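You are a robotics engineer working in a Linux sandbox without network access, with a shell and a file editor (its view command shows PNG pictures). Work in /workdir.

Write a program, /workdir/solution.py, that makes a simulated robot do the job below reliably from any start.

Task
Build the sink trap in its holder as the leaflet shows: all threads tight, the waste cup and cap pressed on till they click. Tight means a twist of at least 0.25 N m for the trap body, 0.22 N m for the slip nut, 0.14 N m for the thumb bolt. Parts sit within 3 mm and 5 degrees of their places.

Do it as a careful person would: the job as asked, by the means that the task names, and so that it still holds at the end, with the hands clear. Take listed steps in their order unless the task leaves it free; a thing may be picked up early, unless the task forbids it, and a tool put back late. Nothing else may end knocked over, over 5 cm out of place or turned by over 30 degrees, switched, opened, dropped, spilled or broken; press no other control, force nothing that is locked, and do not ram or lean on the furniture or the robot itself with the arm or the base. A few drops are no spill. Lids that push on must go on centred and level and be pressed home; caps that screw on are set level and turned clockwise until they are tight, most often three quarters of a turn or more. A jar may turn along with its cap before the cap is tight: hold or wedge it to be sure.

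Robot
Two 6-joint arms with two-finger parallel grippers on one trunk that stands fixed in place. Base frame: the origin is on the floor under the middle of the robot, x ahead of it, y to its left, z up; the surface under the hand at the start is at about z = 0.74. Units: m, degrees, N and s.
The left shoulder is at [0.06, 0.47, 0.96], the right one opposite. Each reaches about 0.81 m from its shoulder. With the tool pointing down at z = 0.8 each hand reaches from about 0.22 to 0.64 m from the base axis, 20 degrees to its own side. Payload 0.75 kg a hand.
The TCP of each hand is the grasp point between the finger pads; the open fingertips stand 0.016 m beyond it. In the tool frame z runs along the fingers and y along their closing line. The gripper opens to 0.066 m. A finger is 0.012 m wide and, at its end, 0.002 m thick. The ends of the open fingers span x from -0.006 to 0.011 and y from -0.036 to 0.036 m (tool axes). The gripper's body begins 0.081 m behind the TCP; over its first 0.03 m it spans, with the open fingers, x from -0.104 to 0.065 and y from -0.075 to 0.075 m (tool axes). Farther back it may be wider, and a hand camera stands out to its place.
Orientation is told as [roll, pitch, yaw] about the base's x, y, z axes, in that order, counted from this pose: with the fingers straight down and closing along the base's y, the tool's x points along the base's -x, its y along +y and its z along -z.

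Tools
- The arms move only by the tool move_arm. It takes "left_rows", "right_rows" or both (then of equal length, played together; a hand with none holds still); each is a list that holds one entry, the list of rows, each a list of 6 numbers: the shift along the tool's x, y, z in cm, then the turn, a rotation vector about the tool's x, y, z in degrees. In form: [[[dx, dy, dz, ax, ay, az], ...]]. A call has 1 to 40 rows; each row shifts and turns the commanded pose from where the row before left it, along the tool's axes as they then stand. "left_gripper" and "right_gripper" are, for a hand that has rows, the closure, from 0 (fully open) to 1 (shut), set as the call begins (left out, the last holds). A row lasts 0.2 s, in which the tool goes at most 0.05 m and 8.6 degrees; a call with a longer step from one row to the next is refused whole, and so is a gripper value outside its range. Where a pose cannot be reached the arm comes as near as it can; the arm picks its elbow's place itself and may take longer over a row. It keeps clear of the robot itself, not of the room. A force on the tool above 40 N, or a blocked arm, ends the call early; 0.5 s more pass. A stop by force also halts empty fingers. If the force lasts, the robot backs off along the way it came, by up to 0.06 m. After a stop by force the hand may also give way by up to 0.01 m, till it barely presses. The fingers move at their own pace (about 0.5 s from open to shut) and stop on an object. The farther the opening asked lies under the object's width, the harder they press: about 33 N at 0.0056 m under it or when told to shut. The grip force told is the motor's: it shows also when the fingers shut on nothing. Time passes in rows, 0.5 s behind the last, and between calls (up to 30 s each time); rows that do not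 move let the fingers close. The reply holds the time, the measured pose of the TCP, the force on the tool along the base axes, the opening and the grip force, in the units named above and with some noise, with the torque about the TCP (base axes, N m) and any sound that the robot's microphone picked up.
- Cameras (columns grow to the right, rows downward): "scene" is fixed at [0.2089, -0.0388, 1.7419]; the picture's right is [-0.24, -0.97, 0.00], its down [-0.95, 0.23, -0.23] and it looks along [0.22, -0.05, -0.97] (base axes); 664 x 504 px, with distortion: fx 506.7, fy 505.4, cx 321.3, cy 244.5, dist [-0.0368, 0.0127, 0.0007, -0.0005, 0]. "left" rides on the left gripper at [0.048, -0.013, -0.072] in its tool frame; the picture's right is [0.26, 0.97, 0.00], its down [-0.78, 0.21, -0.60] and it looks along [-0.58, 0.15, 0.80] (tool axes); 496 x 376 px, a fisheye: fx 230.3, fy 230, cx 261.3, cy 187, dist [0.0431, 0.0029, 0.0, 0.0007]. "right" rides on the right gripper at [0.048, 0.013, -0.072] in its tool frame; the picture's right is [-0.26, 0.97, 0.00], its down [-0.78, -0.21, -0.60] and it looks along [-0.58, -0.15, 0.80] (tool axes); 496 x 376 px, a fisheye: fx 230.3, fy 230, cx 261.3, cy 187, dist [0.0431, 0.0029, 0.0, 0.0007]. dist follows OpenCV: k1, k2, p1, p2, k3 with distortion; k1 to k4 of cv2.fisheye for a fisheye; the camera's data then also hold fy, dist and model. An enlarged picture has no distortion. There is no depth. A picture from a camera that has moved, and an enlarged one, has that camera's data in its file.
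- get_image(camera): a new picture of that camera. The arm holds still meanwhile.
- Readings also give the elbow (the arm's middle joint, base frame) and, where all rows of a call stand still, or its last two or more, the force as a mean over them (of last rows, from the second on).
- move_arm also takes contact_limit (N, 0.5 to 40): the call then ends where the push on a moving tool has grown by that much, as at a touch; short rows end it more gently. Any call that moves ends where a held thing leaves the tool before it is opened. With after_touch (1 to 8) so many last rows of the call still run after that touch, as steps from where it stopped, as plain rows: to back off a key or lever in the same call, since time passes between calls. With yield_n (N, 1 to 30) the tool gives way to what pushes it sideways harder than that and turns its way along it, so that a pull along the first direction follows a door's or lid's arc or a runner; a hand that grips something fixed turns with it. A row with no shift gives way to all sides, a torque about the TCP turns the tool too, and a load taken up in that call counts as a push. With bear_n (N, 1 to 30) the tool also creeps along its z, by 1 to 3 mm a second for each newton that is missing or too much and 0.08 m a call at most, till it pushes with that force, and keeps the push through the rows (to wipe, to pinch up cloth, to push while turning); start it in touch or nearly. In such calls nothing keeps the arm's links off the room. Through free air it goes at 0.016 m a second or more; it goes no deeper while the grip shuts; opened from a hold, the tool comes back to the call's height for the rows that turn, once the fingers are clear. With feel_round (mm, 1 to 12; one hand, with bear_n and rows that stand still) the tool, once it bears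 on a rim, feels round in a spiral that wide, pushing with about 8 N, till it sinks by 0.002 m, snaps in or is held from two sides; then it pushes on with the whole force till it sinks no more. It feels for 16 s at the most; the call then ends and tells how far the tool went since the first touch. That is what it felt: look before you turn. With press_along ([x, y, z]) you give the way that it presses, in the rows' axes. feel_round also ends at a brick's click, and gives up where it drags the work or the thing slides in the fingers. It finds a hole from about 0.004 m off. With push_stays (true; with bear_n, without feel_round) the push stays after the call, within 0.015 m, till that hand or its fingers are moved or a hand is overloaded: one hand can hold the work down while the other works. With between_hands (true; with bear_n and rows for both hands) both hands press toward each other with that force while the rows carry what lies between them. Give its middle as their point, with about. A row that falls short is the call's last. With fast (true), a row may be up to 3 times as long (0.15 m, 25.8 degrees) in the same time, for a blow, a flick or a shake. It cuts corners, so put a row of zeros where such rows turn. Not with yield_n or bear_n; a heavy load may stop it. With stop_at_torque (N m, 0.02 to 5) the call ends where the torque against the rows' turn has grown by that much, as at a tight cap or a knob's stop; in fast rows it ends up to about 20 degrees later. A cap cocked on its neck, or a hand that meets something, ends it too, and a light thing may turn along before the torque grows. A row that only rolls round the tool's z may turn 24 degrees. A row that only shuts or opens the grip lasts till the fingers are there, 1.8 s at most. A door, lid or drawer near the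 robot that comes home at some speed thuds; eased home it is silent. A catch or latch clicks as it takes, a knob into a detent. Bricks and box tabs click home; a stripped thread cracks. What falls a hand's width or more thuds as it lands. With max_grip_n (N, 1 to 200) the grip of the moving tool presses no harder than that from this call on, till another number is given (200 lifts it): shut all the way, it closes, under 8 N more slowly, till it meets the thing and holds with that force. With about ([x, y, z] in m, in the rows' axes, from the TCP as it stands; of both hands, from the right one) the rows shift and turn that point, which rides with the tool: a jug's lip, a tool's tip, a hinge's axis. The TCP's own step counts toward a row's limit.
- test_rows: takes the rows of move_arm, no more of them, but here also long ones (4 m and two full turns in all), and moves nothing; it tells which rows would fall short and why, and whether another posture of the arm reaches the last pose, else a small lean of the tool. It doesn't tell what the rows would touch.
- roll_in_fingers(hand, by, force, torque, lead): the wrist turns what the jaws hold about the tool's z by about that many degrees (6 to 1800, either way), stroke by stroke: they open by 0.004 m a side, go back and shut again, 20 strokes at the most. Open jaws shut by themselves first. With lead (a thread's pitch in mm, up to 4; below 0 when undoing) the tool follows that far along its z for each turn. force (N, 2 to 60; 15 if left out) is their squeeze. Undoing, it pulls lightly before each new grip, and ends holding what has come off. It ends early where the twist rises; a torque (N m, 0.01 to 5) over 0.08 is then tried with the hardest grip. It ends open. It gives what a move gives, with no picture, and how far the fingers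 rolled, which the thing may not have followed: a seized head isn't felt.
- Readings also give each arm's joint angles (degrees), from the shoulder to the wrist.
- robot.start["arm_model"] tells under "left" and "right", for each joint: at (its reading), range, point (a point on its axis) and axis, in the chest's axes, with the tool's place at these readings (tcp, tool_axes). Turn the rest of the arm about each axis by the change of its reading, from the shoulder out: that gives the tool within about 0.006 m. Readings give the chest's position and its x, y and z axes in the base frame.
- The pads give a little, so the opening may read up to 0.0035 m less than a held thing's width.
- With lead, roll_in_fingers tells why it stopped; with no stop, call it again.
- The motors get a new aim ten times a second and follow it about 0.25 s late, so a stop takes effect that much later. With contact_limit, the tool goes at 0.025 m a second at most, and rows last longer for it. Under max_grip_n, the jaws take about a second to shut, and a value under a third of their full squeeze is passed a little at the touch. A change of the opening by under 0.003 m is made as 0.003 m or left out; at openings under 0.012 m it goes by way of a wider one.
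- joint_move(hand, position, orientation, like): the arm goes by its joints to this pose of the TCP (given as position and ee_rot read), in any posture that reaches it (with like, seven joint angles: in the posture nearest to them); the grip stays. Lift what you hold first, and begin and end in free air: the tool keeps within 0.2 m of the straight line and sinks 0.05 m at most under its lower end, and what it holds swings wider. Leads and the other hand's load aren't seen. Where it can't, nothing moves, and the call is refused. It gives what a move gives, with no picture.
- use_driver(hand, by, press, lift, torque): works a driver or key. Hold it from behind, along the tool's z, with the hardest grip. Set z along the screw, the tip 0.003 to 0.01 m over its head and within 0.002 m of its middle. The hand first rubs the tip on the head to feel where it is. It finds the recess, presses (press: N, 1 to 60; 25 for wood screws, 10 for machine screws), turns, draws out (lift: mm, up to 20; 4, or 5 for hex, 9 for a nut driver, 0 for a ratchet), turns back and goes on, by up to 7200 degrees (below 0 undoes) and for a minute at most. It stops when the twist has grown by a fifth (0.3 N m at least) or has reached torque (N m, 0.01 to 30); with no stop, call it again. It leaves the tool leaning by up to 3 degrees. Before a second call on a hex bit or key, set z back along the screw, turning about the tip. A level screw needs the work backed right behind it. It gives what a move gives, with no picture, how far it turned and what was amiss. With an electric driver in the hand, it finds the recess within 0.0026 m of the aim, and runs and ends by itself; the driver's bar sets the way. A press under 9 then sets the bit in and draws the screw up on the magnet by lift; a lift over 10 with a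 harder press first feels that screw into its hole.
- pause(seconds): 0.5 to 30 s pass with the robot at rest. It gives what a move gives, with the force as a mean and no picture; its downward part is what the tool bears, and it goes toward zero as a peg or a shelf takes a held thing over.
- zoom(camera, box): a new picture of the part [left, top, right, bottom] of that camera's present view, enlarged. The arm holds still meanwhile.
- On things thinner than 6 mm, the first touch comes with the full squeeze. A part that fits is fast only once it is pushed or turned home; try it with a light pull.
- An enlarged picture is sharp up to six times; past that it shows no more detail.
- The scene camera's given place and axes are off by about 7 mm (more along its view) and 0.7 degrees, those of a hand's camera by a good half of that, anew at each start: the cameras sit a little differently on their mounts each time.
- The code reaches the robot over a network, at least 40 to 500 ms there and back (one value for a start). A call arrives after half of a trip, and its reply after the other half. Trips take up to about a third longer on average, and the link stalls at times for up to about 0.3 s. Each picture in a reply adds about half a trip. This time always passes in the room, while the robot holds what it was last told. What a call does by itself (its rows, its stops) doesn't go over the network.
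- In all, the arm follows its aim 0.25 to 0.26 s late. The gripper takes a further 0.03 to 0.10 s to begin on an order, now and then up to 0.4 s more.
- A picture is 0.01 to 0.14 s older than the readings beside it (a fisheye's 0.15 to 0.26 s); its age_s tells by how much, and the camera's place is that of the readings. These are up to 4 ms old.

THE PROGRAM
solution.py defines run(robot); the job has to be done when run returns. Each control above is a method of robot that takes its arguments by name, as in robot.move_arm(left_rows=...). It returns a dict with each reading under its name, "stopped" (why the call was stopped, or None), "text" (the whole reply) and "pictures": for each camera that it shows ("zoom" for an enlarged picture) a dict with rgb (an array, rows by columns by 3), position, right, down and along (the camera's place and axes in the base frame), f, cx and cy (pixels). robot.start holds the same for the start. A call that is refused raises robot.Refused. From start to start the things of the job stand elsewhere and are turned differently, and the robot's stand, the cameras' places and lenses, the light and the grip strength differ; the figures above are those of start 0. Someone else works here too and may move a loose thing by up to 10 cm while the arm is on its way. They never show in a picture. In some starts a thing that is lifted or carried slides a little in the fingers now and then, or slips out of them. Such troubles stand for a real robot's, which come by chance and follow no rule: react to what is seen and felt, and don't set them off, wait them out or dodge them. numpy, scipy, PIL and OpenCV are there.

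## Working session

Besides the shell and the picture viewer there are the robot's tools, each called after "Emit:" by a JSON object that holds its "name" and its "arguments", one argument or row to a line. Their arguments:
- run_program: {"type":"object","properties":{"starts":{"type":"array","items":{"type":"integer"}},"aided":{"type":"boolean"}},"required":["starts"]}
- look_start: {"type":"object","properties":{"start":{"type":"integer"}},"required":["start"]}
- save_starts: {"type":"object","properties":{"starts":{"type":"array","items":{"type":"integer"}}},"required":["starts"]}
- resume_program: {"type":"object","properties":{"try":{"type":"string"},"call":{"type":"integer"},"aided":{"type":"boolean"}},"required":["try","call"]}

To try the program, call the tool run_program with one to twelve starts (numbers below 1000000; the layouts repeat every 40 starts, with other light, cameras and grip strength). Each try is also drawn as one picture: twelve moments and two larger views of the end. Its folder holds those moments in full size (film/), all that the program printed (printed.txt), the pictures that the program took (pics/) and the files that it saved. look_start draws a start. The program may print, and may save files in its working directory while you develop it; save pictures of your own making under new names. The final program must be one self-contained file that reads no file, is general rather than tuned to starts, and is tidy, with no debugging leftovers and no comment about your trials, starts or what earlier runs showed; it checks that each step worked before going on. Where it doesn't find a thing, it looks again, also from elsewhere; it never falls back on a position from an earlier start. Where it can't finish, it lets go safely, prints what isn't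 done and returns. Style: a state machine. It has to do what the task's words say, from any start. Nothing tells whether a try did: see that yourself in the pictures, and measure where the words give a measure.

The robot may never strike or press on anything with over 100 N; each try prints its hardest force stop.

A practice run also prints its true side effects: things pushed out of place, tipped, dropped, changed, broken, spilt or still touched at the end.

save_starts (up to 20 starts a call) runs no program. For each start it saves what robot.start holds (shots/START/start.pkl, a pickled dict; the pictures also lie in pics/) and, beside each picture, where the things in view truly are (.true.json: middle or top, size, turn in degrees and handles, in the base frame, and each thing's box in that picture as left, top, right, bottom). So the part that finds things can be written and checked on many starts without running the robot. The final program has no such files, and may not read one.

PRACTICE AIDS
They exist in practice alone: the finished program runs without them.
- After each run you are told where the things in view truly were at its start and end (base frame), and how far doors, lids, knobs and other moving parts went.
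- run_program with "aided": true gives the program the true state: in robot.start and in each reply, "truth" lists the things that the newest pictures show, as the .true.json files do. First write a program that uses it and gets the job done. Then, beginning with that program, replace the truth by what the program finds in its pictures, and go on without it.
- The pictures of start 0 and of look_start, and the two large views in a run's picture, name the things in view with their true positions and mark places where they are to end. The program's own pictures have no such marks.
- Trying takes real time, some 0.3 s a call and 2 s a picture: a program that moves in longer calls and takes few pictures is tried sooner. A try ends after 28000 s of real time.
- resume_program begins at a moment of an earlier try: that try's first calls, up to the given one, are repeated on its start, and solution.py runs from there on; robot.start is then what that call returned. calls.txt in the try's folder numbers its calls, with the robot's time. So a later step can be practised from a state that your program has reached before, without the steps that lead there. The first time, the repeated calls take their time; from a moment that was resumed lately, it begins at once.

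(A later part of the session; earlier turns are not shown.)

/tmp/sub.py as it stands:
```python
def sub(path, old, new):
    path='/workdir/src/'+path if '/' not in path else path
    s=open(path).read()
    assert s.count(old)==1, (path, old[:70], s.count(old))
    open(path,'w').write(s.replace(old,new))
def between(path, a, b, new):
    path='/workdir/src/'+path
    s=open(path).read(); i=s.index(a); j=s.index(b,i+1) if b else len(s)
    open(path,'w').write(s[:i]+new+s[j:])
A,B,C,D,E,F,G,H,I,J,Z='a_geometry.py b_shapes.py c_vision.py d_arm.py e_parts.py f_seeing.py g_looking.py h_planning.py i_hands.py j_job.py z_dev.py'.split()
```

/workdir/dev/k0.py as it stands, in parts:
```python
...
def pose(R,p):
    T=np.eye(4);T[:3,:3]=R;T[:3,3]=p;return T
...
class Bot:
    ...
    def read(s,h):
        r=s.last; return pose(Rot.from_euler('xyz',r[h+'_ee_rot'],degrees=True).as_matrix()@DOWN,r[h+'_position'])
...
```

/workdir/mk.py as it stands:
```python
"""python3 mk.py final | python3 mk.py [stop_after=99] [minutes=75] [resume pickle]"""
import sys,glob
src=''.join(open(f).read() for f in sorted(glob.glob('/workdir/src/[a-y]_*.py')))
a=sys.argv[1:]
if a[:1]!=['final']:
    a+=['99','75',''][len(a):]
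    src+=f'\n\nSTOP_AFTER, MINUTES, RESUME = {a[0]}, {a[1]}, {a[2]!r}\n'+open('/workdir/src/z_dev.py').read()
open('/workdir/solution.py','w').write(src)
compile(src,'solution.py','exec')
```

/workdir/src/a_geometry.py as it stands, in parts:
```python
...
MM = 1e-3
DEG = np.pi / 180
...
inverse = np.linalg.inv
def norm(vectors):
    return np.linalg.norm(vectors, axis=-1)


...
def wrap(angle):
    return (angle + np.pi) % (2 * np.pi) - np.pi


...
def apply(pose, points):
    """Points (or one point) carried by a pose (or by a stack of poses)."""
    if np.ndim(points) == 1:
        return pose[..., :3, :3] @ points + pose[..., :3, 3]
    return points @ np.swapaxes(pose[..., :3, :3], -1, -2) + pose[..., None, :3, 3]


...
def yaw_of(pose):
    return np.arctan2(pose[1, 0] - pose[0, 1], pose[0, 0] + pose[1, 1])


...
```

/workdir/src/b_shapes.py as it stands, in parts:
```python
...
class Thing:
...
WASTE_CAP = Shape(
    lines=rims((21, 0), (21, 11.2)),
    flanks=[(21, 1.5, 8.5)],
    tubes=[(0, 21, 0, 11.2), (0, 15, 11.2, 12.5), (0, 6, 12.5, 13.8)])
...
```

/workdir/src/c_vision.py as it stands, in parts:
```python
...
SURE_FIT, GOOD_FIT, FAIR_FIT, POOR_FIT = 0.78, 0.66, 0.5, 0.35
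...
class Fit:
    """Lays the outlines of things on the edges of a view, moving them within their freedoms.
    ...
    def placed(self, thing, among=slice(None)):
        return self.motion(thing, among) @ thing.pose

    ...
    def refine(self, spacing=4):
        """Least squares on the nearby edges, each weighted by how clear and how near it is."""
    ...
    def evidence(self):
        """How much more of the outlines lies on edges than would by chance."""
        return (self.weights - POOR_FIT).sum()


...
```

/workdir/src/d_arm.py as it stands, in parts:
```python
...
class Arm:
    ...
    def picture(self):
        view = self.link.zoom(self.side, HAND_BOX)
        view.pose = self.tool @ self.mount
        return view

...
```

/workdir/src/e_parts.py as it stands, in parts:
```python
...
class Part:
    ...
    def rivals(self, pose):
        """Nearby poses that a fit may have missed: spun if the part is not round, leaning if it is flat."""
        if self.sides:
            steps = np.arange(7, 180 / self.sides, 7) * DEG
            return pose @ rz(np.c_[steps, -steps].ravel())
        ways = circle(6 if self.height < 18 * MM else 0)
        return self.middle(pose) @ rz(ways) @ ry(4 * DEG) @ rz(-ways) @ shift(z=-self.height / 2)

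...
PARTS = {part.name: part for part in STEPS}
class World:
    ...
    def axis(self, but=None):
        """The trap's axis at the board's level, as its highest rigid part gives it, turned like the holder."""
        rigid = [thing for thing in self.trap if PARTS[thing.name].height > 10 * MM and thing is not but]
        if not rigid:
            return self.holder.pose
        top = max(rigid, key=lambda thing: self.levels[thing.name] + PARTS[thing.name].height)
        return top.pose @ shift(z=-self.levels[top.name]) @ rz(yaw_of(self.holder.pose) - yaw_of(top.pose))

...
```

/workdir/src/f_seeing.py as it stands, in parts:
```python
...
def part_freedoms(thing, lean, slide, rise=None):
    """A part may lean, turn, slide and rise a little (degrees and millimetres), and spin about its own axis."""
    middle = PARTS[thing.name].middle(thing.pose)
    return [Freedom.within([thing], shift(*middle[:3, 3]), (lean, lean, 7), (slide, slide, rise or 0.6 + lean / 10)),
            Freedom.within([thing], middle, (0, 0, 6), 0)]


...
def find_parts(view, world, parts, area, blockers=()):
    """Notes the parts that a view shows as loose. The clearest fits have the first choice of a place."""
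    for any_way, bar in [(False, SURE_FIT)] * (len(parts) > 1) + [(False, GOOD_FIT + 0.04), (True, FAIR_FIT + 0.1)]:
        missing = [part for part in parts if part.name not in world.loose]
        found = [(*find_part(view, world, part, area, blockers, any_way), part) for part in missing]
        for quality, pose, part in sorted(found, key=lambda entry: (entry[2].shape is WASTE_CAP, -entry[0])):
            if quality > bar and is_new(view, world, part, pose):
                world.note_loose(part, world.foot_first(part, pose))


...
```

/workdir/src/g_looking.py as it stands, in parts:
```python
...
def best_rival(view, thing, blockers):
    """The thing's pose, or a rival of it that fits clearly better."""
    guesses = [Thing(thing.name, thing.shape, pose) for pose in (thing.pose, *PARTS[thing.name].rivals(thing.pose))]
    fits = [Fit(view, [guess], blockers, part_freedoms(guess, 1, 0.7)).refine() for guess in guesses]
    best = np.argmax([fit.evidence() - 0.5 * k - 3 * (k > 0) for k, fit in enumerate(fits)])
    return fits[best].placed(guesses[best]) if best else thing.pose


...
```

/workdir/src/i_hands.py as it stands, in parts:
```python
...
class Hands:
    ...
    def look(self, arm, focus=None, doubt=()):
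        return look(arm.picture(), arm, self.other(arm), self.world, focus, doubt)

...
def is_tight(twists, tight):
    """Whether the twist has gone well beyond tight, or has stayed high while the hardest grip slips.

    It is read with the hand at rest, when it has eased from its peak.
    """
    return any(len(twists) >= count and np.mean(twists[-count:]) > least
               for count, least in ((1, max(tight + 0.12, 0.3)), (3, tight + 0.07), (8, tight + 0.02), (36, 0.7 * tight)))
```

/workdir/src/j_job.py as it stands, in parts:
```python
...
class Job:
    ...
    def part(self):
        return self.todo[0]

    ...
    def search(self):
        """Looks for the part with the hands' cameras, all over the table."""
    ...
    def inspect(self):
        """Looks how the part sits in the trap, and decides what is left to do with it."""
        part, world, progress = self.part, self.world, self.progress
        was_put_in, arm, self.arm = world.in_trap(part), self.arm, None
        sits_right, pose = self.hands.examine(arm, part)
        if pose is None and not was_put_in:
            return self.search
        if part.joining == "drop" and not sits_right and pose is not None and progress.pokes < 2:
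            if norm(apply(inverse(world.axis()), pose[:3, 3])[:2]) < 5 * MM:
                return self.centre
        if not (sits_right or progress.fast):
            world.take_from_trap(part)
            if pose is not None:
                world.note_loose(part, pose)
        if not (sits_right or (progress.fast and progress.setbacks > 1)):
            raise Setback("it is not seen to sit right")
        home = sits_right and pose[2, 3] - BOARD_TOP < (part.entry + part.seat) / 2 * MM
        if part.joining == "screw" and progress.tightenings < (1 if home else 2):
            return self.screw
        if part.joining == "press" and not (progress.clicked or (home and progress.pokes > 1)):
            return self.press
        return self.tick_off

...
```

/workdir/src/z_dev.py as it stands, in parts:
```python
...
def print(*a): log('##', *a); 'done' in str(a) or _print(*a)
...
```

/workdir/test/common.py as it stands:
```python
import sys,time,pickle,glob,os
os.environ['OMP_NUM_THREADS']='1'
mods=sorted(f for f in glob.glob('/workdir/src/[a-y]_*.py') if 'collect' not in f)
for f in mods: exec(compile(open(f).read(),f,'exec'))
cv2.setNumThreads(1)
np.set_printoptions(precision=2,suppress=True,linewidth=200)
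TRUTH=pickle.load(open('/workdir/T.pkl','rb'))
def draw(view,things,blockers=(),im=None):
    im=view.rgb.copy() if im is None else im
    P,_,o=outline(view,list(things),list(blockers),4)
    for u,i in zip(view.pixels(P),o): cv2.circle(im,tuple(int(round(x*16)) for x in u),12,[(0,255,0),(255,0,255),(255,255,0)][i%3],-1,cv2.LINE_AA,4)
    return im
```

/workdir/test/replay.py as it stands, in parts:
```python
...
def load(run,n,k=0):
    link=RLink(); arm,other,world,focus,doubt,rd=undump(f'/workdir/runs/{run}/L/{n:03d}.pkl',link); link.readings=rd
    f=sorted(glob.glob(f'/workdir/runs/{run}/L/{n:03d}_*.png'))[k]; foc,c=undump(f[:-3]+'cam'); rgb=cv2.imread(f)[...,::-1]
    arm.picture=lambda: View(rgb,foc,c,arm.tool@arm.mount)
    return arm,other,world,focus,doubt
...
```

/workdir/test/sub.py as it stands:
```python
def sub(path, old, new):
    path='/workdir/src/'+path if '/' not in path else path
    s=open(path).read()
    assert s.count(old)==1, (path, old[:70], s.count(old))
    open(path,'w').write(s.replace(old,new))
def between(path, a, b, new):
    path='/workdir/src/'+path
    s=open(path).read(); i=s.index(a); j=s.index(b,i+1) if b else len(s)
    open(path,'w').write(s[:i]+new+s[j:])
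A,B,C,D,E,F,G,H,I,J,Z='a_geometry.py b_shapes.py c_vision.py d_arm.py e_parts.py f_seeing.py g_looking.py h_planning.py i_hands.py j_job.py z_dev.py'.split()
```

View /tmp/m.png

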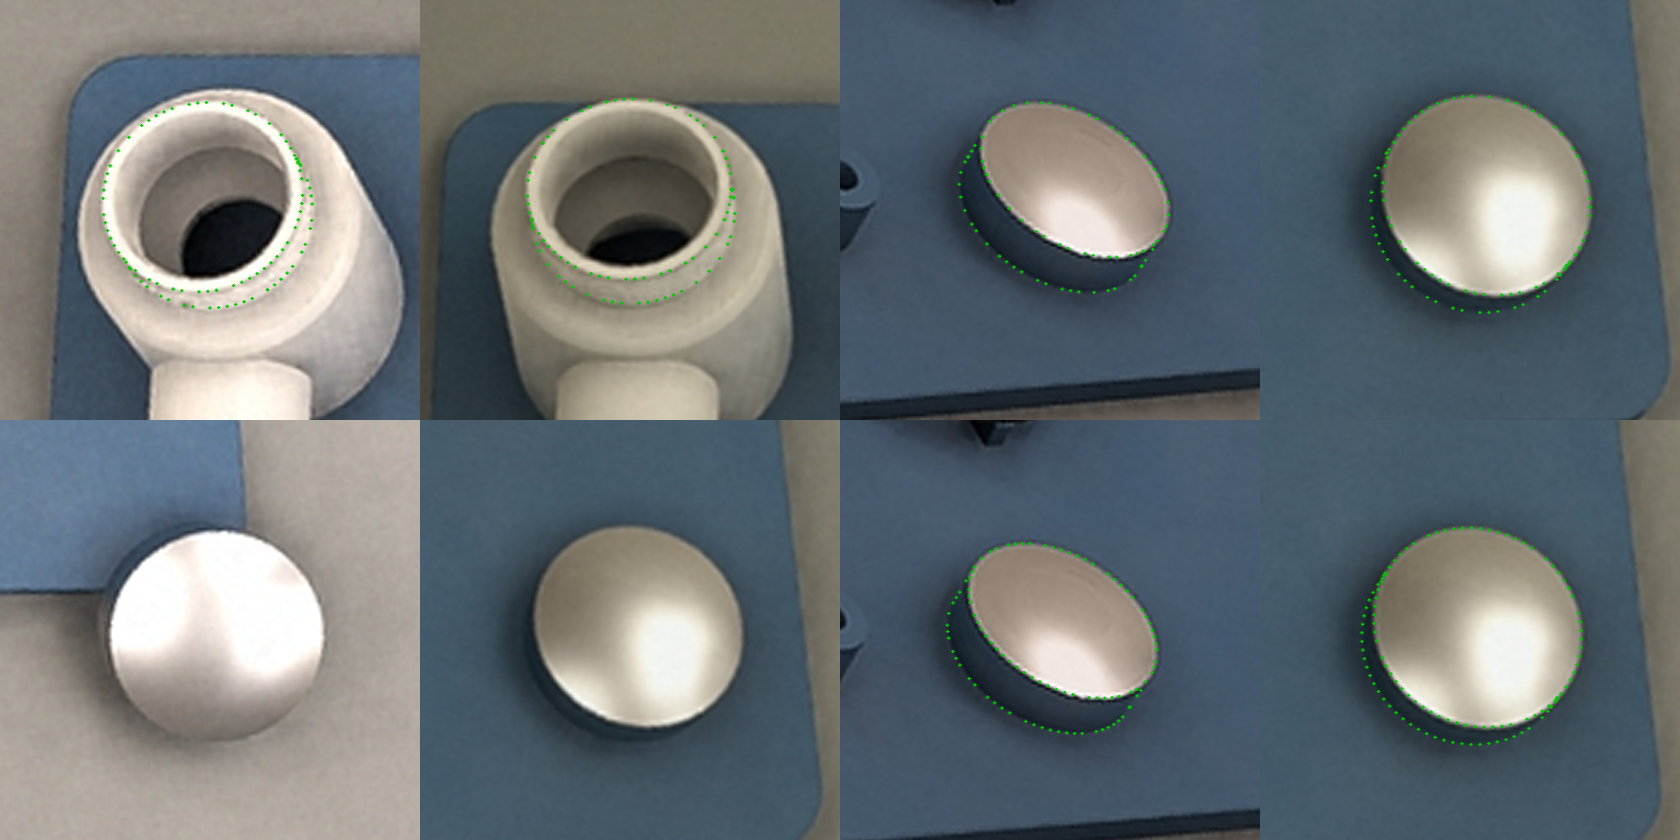

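```bash
cd /workdir; cat > /tmp/e5.py <<'EOF'
exec(open('/workdir/test/sub.py').read())
between(F,'''    """Notes the parts that a view shows as loose.''','        found = [(*find_part','''    """Notes the parts that a view shows as loose. The clearest fits have the first choice of a place.

    The cap has the last choice, since its plain outline also fits the necks of other parts.
    """
    first = [part for part in parts if part.shape is not WASTE_CAP and len(parts) > 1]
    for wanted, any_way, bar in ((first, False, SURE_FIT), (parts, False, 0.7), (parts, True, 0.6)):
        missing = [part for part in wanted if part.name not in world.loose]
''')
EOF
python3 /tmp/e5.py; cat > test/rivals.py <<'EOF'
exec(open('/workdir/test/replay.py').read())
import re,multiprocessing as mp
def one(run):
    out=[];on=False
    for l in open(f'/workdir/runs/{run}/out.txt',errors='ignore'):
        if re.match(r'\w+ \[',l): on='[trap body]' in l
        m=re.match(r'\s+look(\d+) .*focus',l)
        if on and m:
            n=int(m[1]); arm,other,world,focus,doubt=load(run,n); y0=focus.pose.copy(); t=time.process_time()
            try: fit=look(arm.picture(),arm,other,world,focus,doubt); out.append(f'{n}:{yaw_of(inverse(y0)@focus.pose)/DEG:.0f}')
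            except Setback: out.append(f'{n}:X')
    return run+' '+' '.join(out)+f' {time.process_time()-t:.1f}s'
with mp.Pool(2) as P:
    for r in P.imap(one,[os.path.basename(d) for d in sorted(glob.glob('/workdir/runs/034_*')) if 'start31' not in d]): print(r,flush=True)
EOF
python3 test/rivals.py; grep -n "look3[3-9] \|stroke" runs/034_start2/out.txt | sed -n 1,30p | cut -c1-150
```

```text
034_start0 17:-0 18:9 19:-0 23:3 24:-0 29:-0 32:-0 33:-1 34:-2 35:1 36:-1 37:4 38:5 39:3 40:7 1.9s
034_start14 17:-0 18:-42 19:-0 23:5 24:-0 29:1 32:0 33:-1 34:3 35:4 36:0 37:1 1.6s
034_start15 19:-2 20:-1 24:-2 25:-0 30:-1 33:-9 34:0 35:2 36:28 37:1 38:5 39:3 1.4s
034_start19 18:6 19:11 23:7 24:-2 25:2 30:-1 33:-0 34:-2 35:-3 36:5 37:-2 38:9 39:11 1.3s
034_start2 19:-4 20:-1 25:2 28:3 29:-0 30:-3 31:13 32:-3 35:-4 36:84 37:-3 38:-52 39:-44 2.0s
034_start26 17:-5 18:-0 23:0 26:-6 27:-7 28:6 29:-5 30:11 31:-2 32:-2 2.3s
034_start3 19:-3 20:-0 25:2 28:-43 29:-30 30:5 31:6 32:-1 33:17 2.0s
034_start33 19:4 20:-2 24:-4 25:-0 30:1 33:6 34:2 35:3 36:2 37:4 38:-1 39:11 1.3s
034_start4 18:-1 19:0 25:1 28:3 29:-18 30:0 31:-19 32:20 33:2 34:12 2.0s
034_start5 17:-5 18:4 22:15 23:-5 29:6 32:-71 33:-78 34:-4 35:-52 36:-19 37:-28 38:17 2.0s
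034_start9 20:-1 21:-0 25:3 26:-1 31:-1 34:2 35:-1 36:-1 37:5 38:2 39:7 2.2s
145:   stroke#118 t233.8 turned 35 Mz 14 truth -114.0 0.847
164:   stroke#146 t280.5 turned 105 Mz 12 4 8 4 -1 4 3 7 12 11 17 truth 178.0 0.847
169:   stroke#153 t294.5 turned 175 Mz 18 truth 109.0 0.846
173:   stroke#159 t306.8 turned 245 Mz 14 truth 40.0 0.846
175:   stroke#163 t316.4 turned 315 Mz 9 truth -29.0 0.845
179:   stroke#169 t328.2 turned 385 Mz 15 truth -99.0 0.845
182:   stroke#174 t339.2 turned 455 Mz 12 truth -168.0 0.844
211:  look33 r q0.78 st0.75 d1.0° [-0.9  4.6 -0.1] top err[-0.7 -1.3  0.8] tilt 0/0 0.3s
213:  look34 r q0.78 st0.74 d0.1° [-0.4 -0.2 -0.6] top err[-0.6 -1.2  0.7] tilt 0/0 0.2s
217:  look35 r q0.78 st0.73 d0.1° [ 0.5  0.   0.2] focus0.76 [ 0.3  0.4 -0.9] 9° err[-13.    5.5  -0.3] tilt 0/0 0.5s
222:   stroke#223 t419.0 turned 535 Mz 8 14 16 15 7 4 0 8 8 9 12 13 14 truth 48.0 0.843
225:   stroke#228 t431.0 turned 615 Mz 13 truth -29.0 0.843
226:  look36 r q0.60 st0.45 d0.1° [ 0.   0.1  0.3] focus0.51 [-0.2 -0.8 -1.2] 13° err[16.1  1.1 -0.5] tilt 0/0 0.9s
231:   stroke#236 t446.8 turned 695 Mz 14 truth -108.0 0.842
235:   stroke#242 t460.3 turned 775 Mz 15 truth 174.0 0.842
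236:  look37 r q0.75 st0.74 d0.1° [-0.1 -0.2 -0.4] focus0.67 [ 1.   0.1 -0.9] 2° err[-13.1  -7.1  -0.4] tilt 0/0 0.3s
239:   stroke#248 t472.7 turned 855 Mz 14 truth 96.0 0.841
244:   stroke#255 t487.7 turned 935 Mz 14 truth 21.0 0.841
245:  look38 r q0.67 st0.61 d0.0° [ 0.2  0.2  0.3] focus0.62 [-0.7 -1.2 -1.2] 4° err[ 7.7 10.2 -0.7] tilt 0/0 0.8s
250:   stroke#263 t503.9 turned 1015 Mz 11 truth -54.0 0.84
255:   stroke#275 t521.4 turned 1055 Mz 16 12 14 12 34 49 truth -88.0 0.84
258:  look39 r q0.70 st0.70 d0.2° [ 0.1 -0.1  0.3] focus0.58 [-2.5 -2.4 -0. ] 8° err[  2.3 -11.3   0.6] tilt 1/0 0.9s
434:   stroke#415 t772.1 turned 35 Mz 11 truth -89.0 0.883
457:   stroke#452 t830.2 turned 135 Mz 13 11 10 9 5 9 7 4 2 4 5 6 9 12 11 15 truth 173.0 0.881
462:   stroke#459 t846.4 turned 235 Mz 17 truth 75.0 0.881
468:   stroke#467 t863.2 turned 335 Mz 14 truth -25.0 0.88
473:   stroke#474 t879.5 turned 435 Mz 18 truth -123.0 0.879
479:   stroke#482 t896.3 turned 535 Mz 12 truth 137.0 0.879
482:   stroke#487 t909.9 turned 635 Mz 17 truth 39.0 0.878
488:   stroke#495 t927.0 turned 735 Mz 14 truth -59.0 0.877
```

```bash
cd /workdir; cat > test/rivals.py <<'EOF'
exec(open('/workdir/test/replay.py').read())
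import re,multiprocessing as mp
def one(run):
    out=[];on=False;ty=None
    L=open(f'/workdir/runs/{run}/out.txt',errors='ignore').read().split('\n')
    for l in L:
        if re.match(r'\w+ \[',l): on='[trap body]' in l and not l.startswith(('take','stage'))
        m=re.search(r'stroke#.*truth (\S+)',l)
        if m and m[1]!='None': ty=float(m[1])
        m=re.match(r'\s+look(\d+) .*focus',l)
        if on and m and ty is not None:
            n=int(m[1]); arm,other,world,focus,doubt=load(run,n); y0=focus.pose.copy(); e=lambda p:wrap(yaw_of(p)-(ty-90)*DEG)/DEG
            fit=look(arm.picture(),arm,other,world,focus,doubt); out.append(f'{n}:{e(y0):.0f}>{e(focus.pose):.0f}')
    return run+' '+' '.join(out)
with mp.Pool(2) as P:
    for r in P.imap(one,[os.path.basename(d) for d in sorted(glob.glob('/workdir/runs/034_*')) if 'start31' not in d]): print(r,flush=True)
EOF
python3 test/rivals.py
```

```text
034_start0 29:3>3 32:4>3 33:1>0 34:-2>-3 35:-7>1 36:1>0 37:-4>-1 38:-4>1 39:-4>-1 40:-4>3
034_start14 29:-5>-4 32:-0>1 33:0>-0 34:-4>-4 35:-4>0 36:-1>-1 37:-3>-1
034_start15 30:-1>-2 33:-3>-5 34:2>2 35:-1>-3 36:-1>28 37:1>1 38:-4>1 39:-4>2
034_start19 30:5>5 33:3>-15 34:2>-0 35:-1>-5 36:-3>3 37:2>0 38:-11>-1 39:-11>1
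034_start2 25:-5>-3 28:-1>2 29:-1>4 30:-3>-6 31:-7>6 32:6>3 35:1>-1 36:53>138 37:64>61 38:54>1 39:47>4
034_start26 23:-3>-2 26:2>-4 27:5>-3 28:-6>0 29:-1>-6 30:-7>4 31:3>1 32:-2>-3
034_start3 25:-6>-5 28:-1>-29 29:32>2 30:9>-0 31:-3>2 32:-2>-2 33:-17>-0
034_start33 30:-2>-2 33:2>7 34:2>4 35:0>3 36:1>2 37:-1>3 38:-2>-2 39:-13>-2
034_start4 25:-5>-2 28:1>4 29:1>3 30:2>3 31:3>-24 32:-18>1 33:2>5 34:-17>-5
034_start5 29:14>14 32:20>-54 33:83>6 34:61>56 35:57>5 36:55>36 37:32>3 38:-13>2
034_start9 31:3>2 34:3>5 35:2>1 36:-0>-3 37:-6>4 38:-2>0 39:-8>-0
```

```bash
cd /workdir; cat > /tmp/r2.py <<'EOF'
src=open('/workdir/test/rivals.py').read()
a,b=src.split("def one(run):")
exec(a)
def best_rival(view, thing, blockers):
    global G
    guesses = [Thing(thing.name, thing.shape, pose) for pose in (thing.pose, *PARTS[thing.name].rivals(thing.pose))]
    fits = [Fit(view, [guess], blockers, part_freedoms(guess, 1, 0.7)).refine() for guess in guesses]
    ev=np.array([f.evidence() for f in fits]); ev-=ev[0]; best=ev.argmax()
    G=f'({ev[best]:.0f})' if best else ''
    return fits[best].placed(guesses[best]) if best else thing.pose
exec("def one(run):"+b.replace("{e(focus.pose):.0f}'","{e(focus.pose):.0f}{G}'"))
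EOF
python3 /tmp/r2.py
```

```text
034_start0 29:3>85(10) 32:4>-50(3) 33:1>0 34:-2>74(2) 35:-7>1 36:1>0 37:-4>-1 38:-4>1 39:-4>-1 40:-4>3(4)
034_start14 29:-5>-4 32:-0>1 33:0>-0 34:-4>50(2) 35:-4>3(0) 36:-1>-1 37:-3>-1
034_start15 30:-1>-2 33:-3>-1(4) 34:2>2 35:-1>1(2) 36:-1>28(8) 37:1>1 38:-4>1 39:-4>9(5)
034_start19 30:5>5(4) 33:3>-15(0) 34:2>-0 35:-1>73(7) 36:-3>-64(2) 37:2>0 38:-11>-1 39:-11>1
034_start2 25:-5>-3 28:-1>2 29:-1>-59(6) 30:-3>-6 31:-7>6(7) 32:6>3 35:1>-42(8) 36:53>2(36) 37:64>-64(9) 38:54>1(39) 39:47>3(38)
034_start26 23:-3>-2 26:2>-4 27:5>-3 28:-6>0 29:-1>-6(6) 30:-7>4 31:3>91(6) 32:-2>-3
034_start3 25:-6>-5 28:-1>-88(15) 29:32>2(63) 30:9>-0(7) 31:-3>2 32:-2>-2 33:-17>2(50)
034_start33 30:-2>-2 33:2>8 34:2>79(6) 35:0>3 36:1>70(4) 37:-1>3 38:-2>58(3) 39:-13>-2
034_start4 25:-5>-3 28:1>4 29:1>-17(5) 30:2>3 31:3>3(5) 32:-18>5(38) 33:2>74(9) 34:-17>-5
034_start5 29:14>19(8) 32:20>-162(18) 33:83>6(55) 34:61>92(7) 35:57>5(31) 36:55>-125(9) 37:32>4(54) 38:-13>1(11)
034_start9 31:3>1 34:3>3 35:2>1 36:-0>-3 37:-6>3(8) 38:-2>0 39:-8>-0
```

```bash
cd /workdir; cat > /tmp/e6.py <<'EOF'
exec(open('/workdir/test/sub.py').read())
sub(G,'''    """The thing's pose, or a rival of it that fits clearly better."""''','''    """The thing's pose, or a rival of it that fits better than the best of so many would by chance."""''')
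sub(G,'''fit.evidence() - 0.5 * k - 3 * (k > 0) for k''','''fit.evidence() - (2.5 + 0.36 * len(fits)) * (k > 0) for k''')
sub(I,'''    return any(len(twists) >= count and np.mean(twists[-count:]) > least
               for count, least in ((1, max(tight + 0.12, 0.3)), (3, tight + 0.07), (8, tight + 0.02), (36, 0.7 * tight)))''',
'''    bars = {1: max(tight + 0.12, 0.3), 3: tight + 0.07, 8: tight + 0.02, 36: 0.7 * tight}
    return any(len(twists) >= count and np.mean(twists[-count:]) > least for count, least in bars.items())''')
sub(J,'''        if part.joining == "drop" and not sits_right and pose is not None and progress.pokes < 2:
            if norm(apply(inverse(world.axis()), pose[:3, 3])[:2]) < 5 * MM:
                return self.centre
''','''        hangs = part.joining == "drop" and pose is not None and not sits_right
        if hangs and progress.pokes < 2 and norm(apply(inverse(world.axis()), pose[:3, 3])[:2]) < 5 * MM:
            return self.centre
''')
EOF
python3 /tmp/e6.py; python3 mk.py final && python3 test/lint.py; python3 test/survey.py 034_start2/ 033_start4 033_start7; sed -n '/def survey/,/def search_area/p' src/j_job.py; python3 mk.py 99 100
```

```text
unused local moments in gravity_torques
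unused local z in distance
unused local radial in distance
unused local strength in edge_map
unused local things in quality
unused local but in obstacles
unused local but in axis
unused local part in take_from_trap
unused local area in find_parts
unused local blockers in find_parts
unused local any_way in find_parts
unused local view in best_rival
unused local blockers in best_rival
unused local cheapest in put_down
unused local height in put_down
unused local pose in holding
unused local costs in sweep
unused local aimed in viewpoint
unused local elsewhere in unplaced
unused globals []
unused methods []
unknown attrs []
033_start4/ 4.0+50.4s worst 2.3 again 0.00 [0.01 0.02] 
033_start7/ 4.1+48.8s worst 1.3 again -0.00 [ 0.01 -0.01] 
034_start2/ 2.5+60.9s worst 1.1 again -0.01 [-0.01  0.01]  red washer [-0.  0.  3.] tilt 8/0; waste cap [ 1. -0. -2.] tilt 163/17;
    def survey(self):
        """Finds the board, the holder, the leaflet and the loose parts with the scene camera."""
        world, area, first = self.world, self.search_area(), self.world.scene_mending is None
        for arm in self.hands.arms:
            if first:
                arm.travel([self.hands.parkings[arm.side][1]])
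            else:
                self.hands.park(arm, out_of_sight=True)
        if not self.board_found:
            size = View.of(self.link.robot.start["pictures"]["scene"]).size
            world.board.pose = blue_board(self.link.zoom("scene", (0, 0, *size)))
        corners = np.array([(x, y, z) for z, x, y in product((0, 0.08), area[:, 0], area[::-1, 1])])
        view, self.board_found = stitched_view(self.link, apply(world.board.pose, corners)), False
        locate_board(view, world)
        self.board_found = True
        if first:
            world.holder.pose = world.board.pose
            locate_leaflet(view, world)
        locate_holder(view, world)
        for name, thing in list(world.loose.items()):
            if fit_loose(view, world, PARTS[name], thing.pose, [world.holder, *world.trap])[1] < FAIR_FIT + 0.1:
                del world.loose[name]
        find_parts(view, world, self.unplaced(), area)
        world.sort_rings()
        return self.plan

    def search_area(self):
```

```bash
cd /workdir; cat > /tmp/e7.py <<'EOF'
exec(open('/workdir/test/sub.py').read())
between(F,'''    first = [part for part in parts if part.shape''','        missing = [part','''    first = [part for part in parts if part.shape is not WASTE_CAP and len(parts) > 1]
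    rounds = ((first, False, SURE_FIT), (first, False, 0.7), (parts, False, 0.7), (parts, True, 0.6))
    for wanted, any_way, bar in rounds:
''')
sub(F,'''key=lambda entry: (entry[2].shape is WASTE_CAP, -entry[0])):''','''key=itemgetter(0), reverse=True):''')
EOF
python3 /tmp/e7.py; grep -h "^## " runs/03[1-5]*/out.txt | grep -v done | cut -c1-100 | sort | uniq -c | sort -rn; grep -h SOUND runs/03[1-5]*/out.txt | cut -d'[' -f2 | cut -c1-90 | sort | uniq -c;  python3 test/survey.py 034_start2/ 034_start4; python3 mk.py 99 100
```

```text
     14 ## waste cup: the right arm was stopped: stopped in row 4 (right hand): the force on the tool passed
     10 ## trap body: no hand can take it from where it lies
      9 ## upper sealing ring: there is no place to put it down
      9 ## The sink trap is built.
      7 ## trap body: the left hand's camera does not see what it should
      5 ## trap body: it is not where it was
      3 ## waste cup: the right arm was stopped: stopped in row 5 (right hand): the force on the tool passed
      3 ## upper sealing ring: the fingers closed to 5 mm on it
      3 ## upper sealing ring: it is not seen to sit right
      3 ## thumb bolt: it does not go in
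      2 ## waste cup: it does not click
      2 ## upper sealing ring: the fingers closed to 6 mm on it
      2 ## upper sealing ring: the fingers closed to 4 mm on it
      2 ## red washer: it is not where it was
      1 ## waste strainer: the right arm was stopped: stopped in row 8 (right hand): the held thing left the
      1 ## waste cup: the right arm was stopped: stopped in row 6 (right hand): the force on the tool passed
      1 ## waste cup: it is not where it was
      1 ## waste cap: it is not where it was
      1 ## upper sealing ring: the fingers closed to 0 mm on it
      1 ## upper sealing ring: it does not sit right
      1 ## trap body: the left arm was stopped: stopped in row 17 (left hand): the force on the tool passed 
      1 ## trap body: the left arm was stopped: stopped in row 14 (left hand): the held thing left the tool;
      1 ## trap body: the left arm was stopped: stopped in row 1 (left hand): the held thing left the tool; 
      1 ## trap body: the left arm was stopped: out of reach
      1 ## trap body: it is not seen to sit right
      1 ## thumb bolt: the left arm cannot follow its path
      1 ## red washer: the fingers closed to 12 mm on it
      1 ## dip tube: the left arm was stopped: stopped in row 5 (left hand): the held thing left the tool; t
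     23 'heard: snap']
      1 'heard: thud, thud']
034_start2/ 4.1+65.8s worst 1.2 again -0.01 [-0.02  0.01]  red washer [-0.  0.  3.] tilt 7/0;
034_start4/ 4.1+53.6s worst 2.6 again -0.00 [-0.01  0.05] 
```

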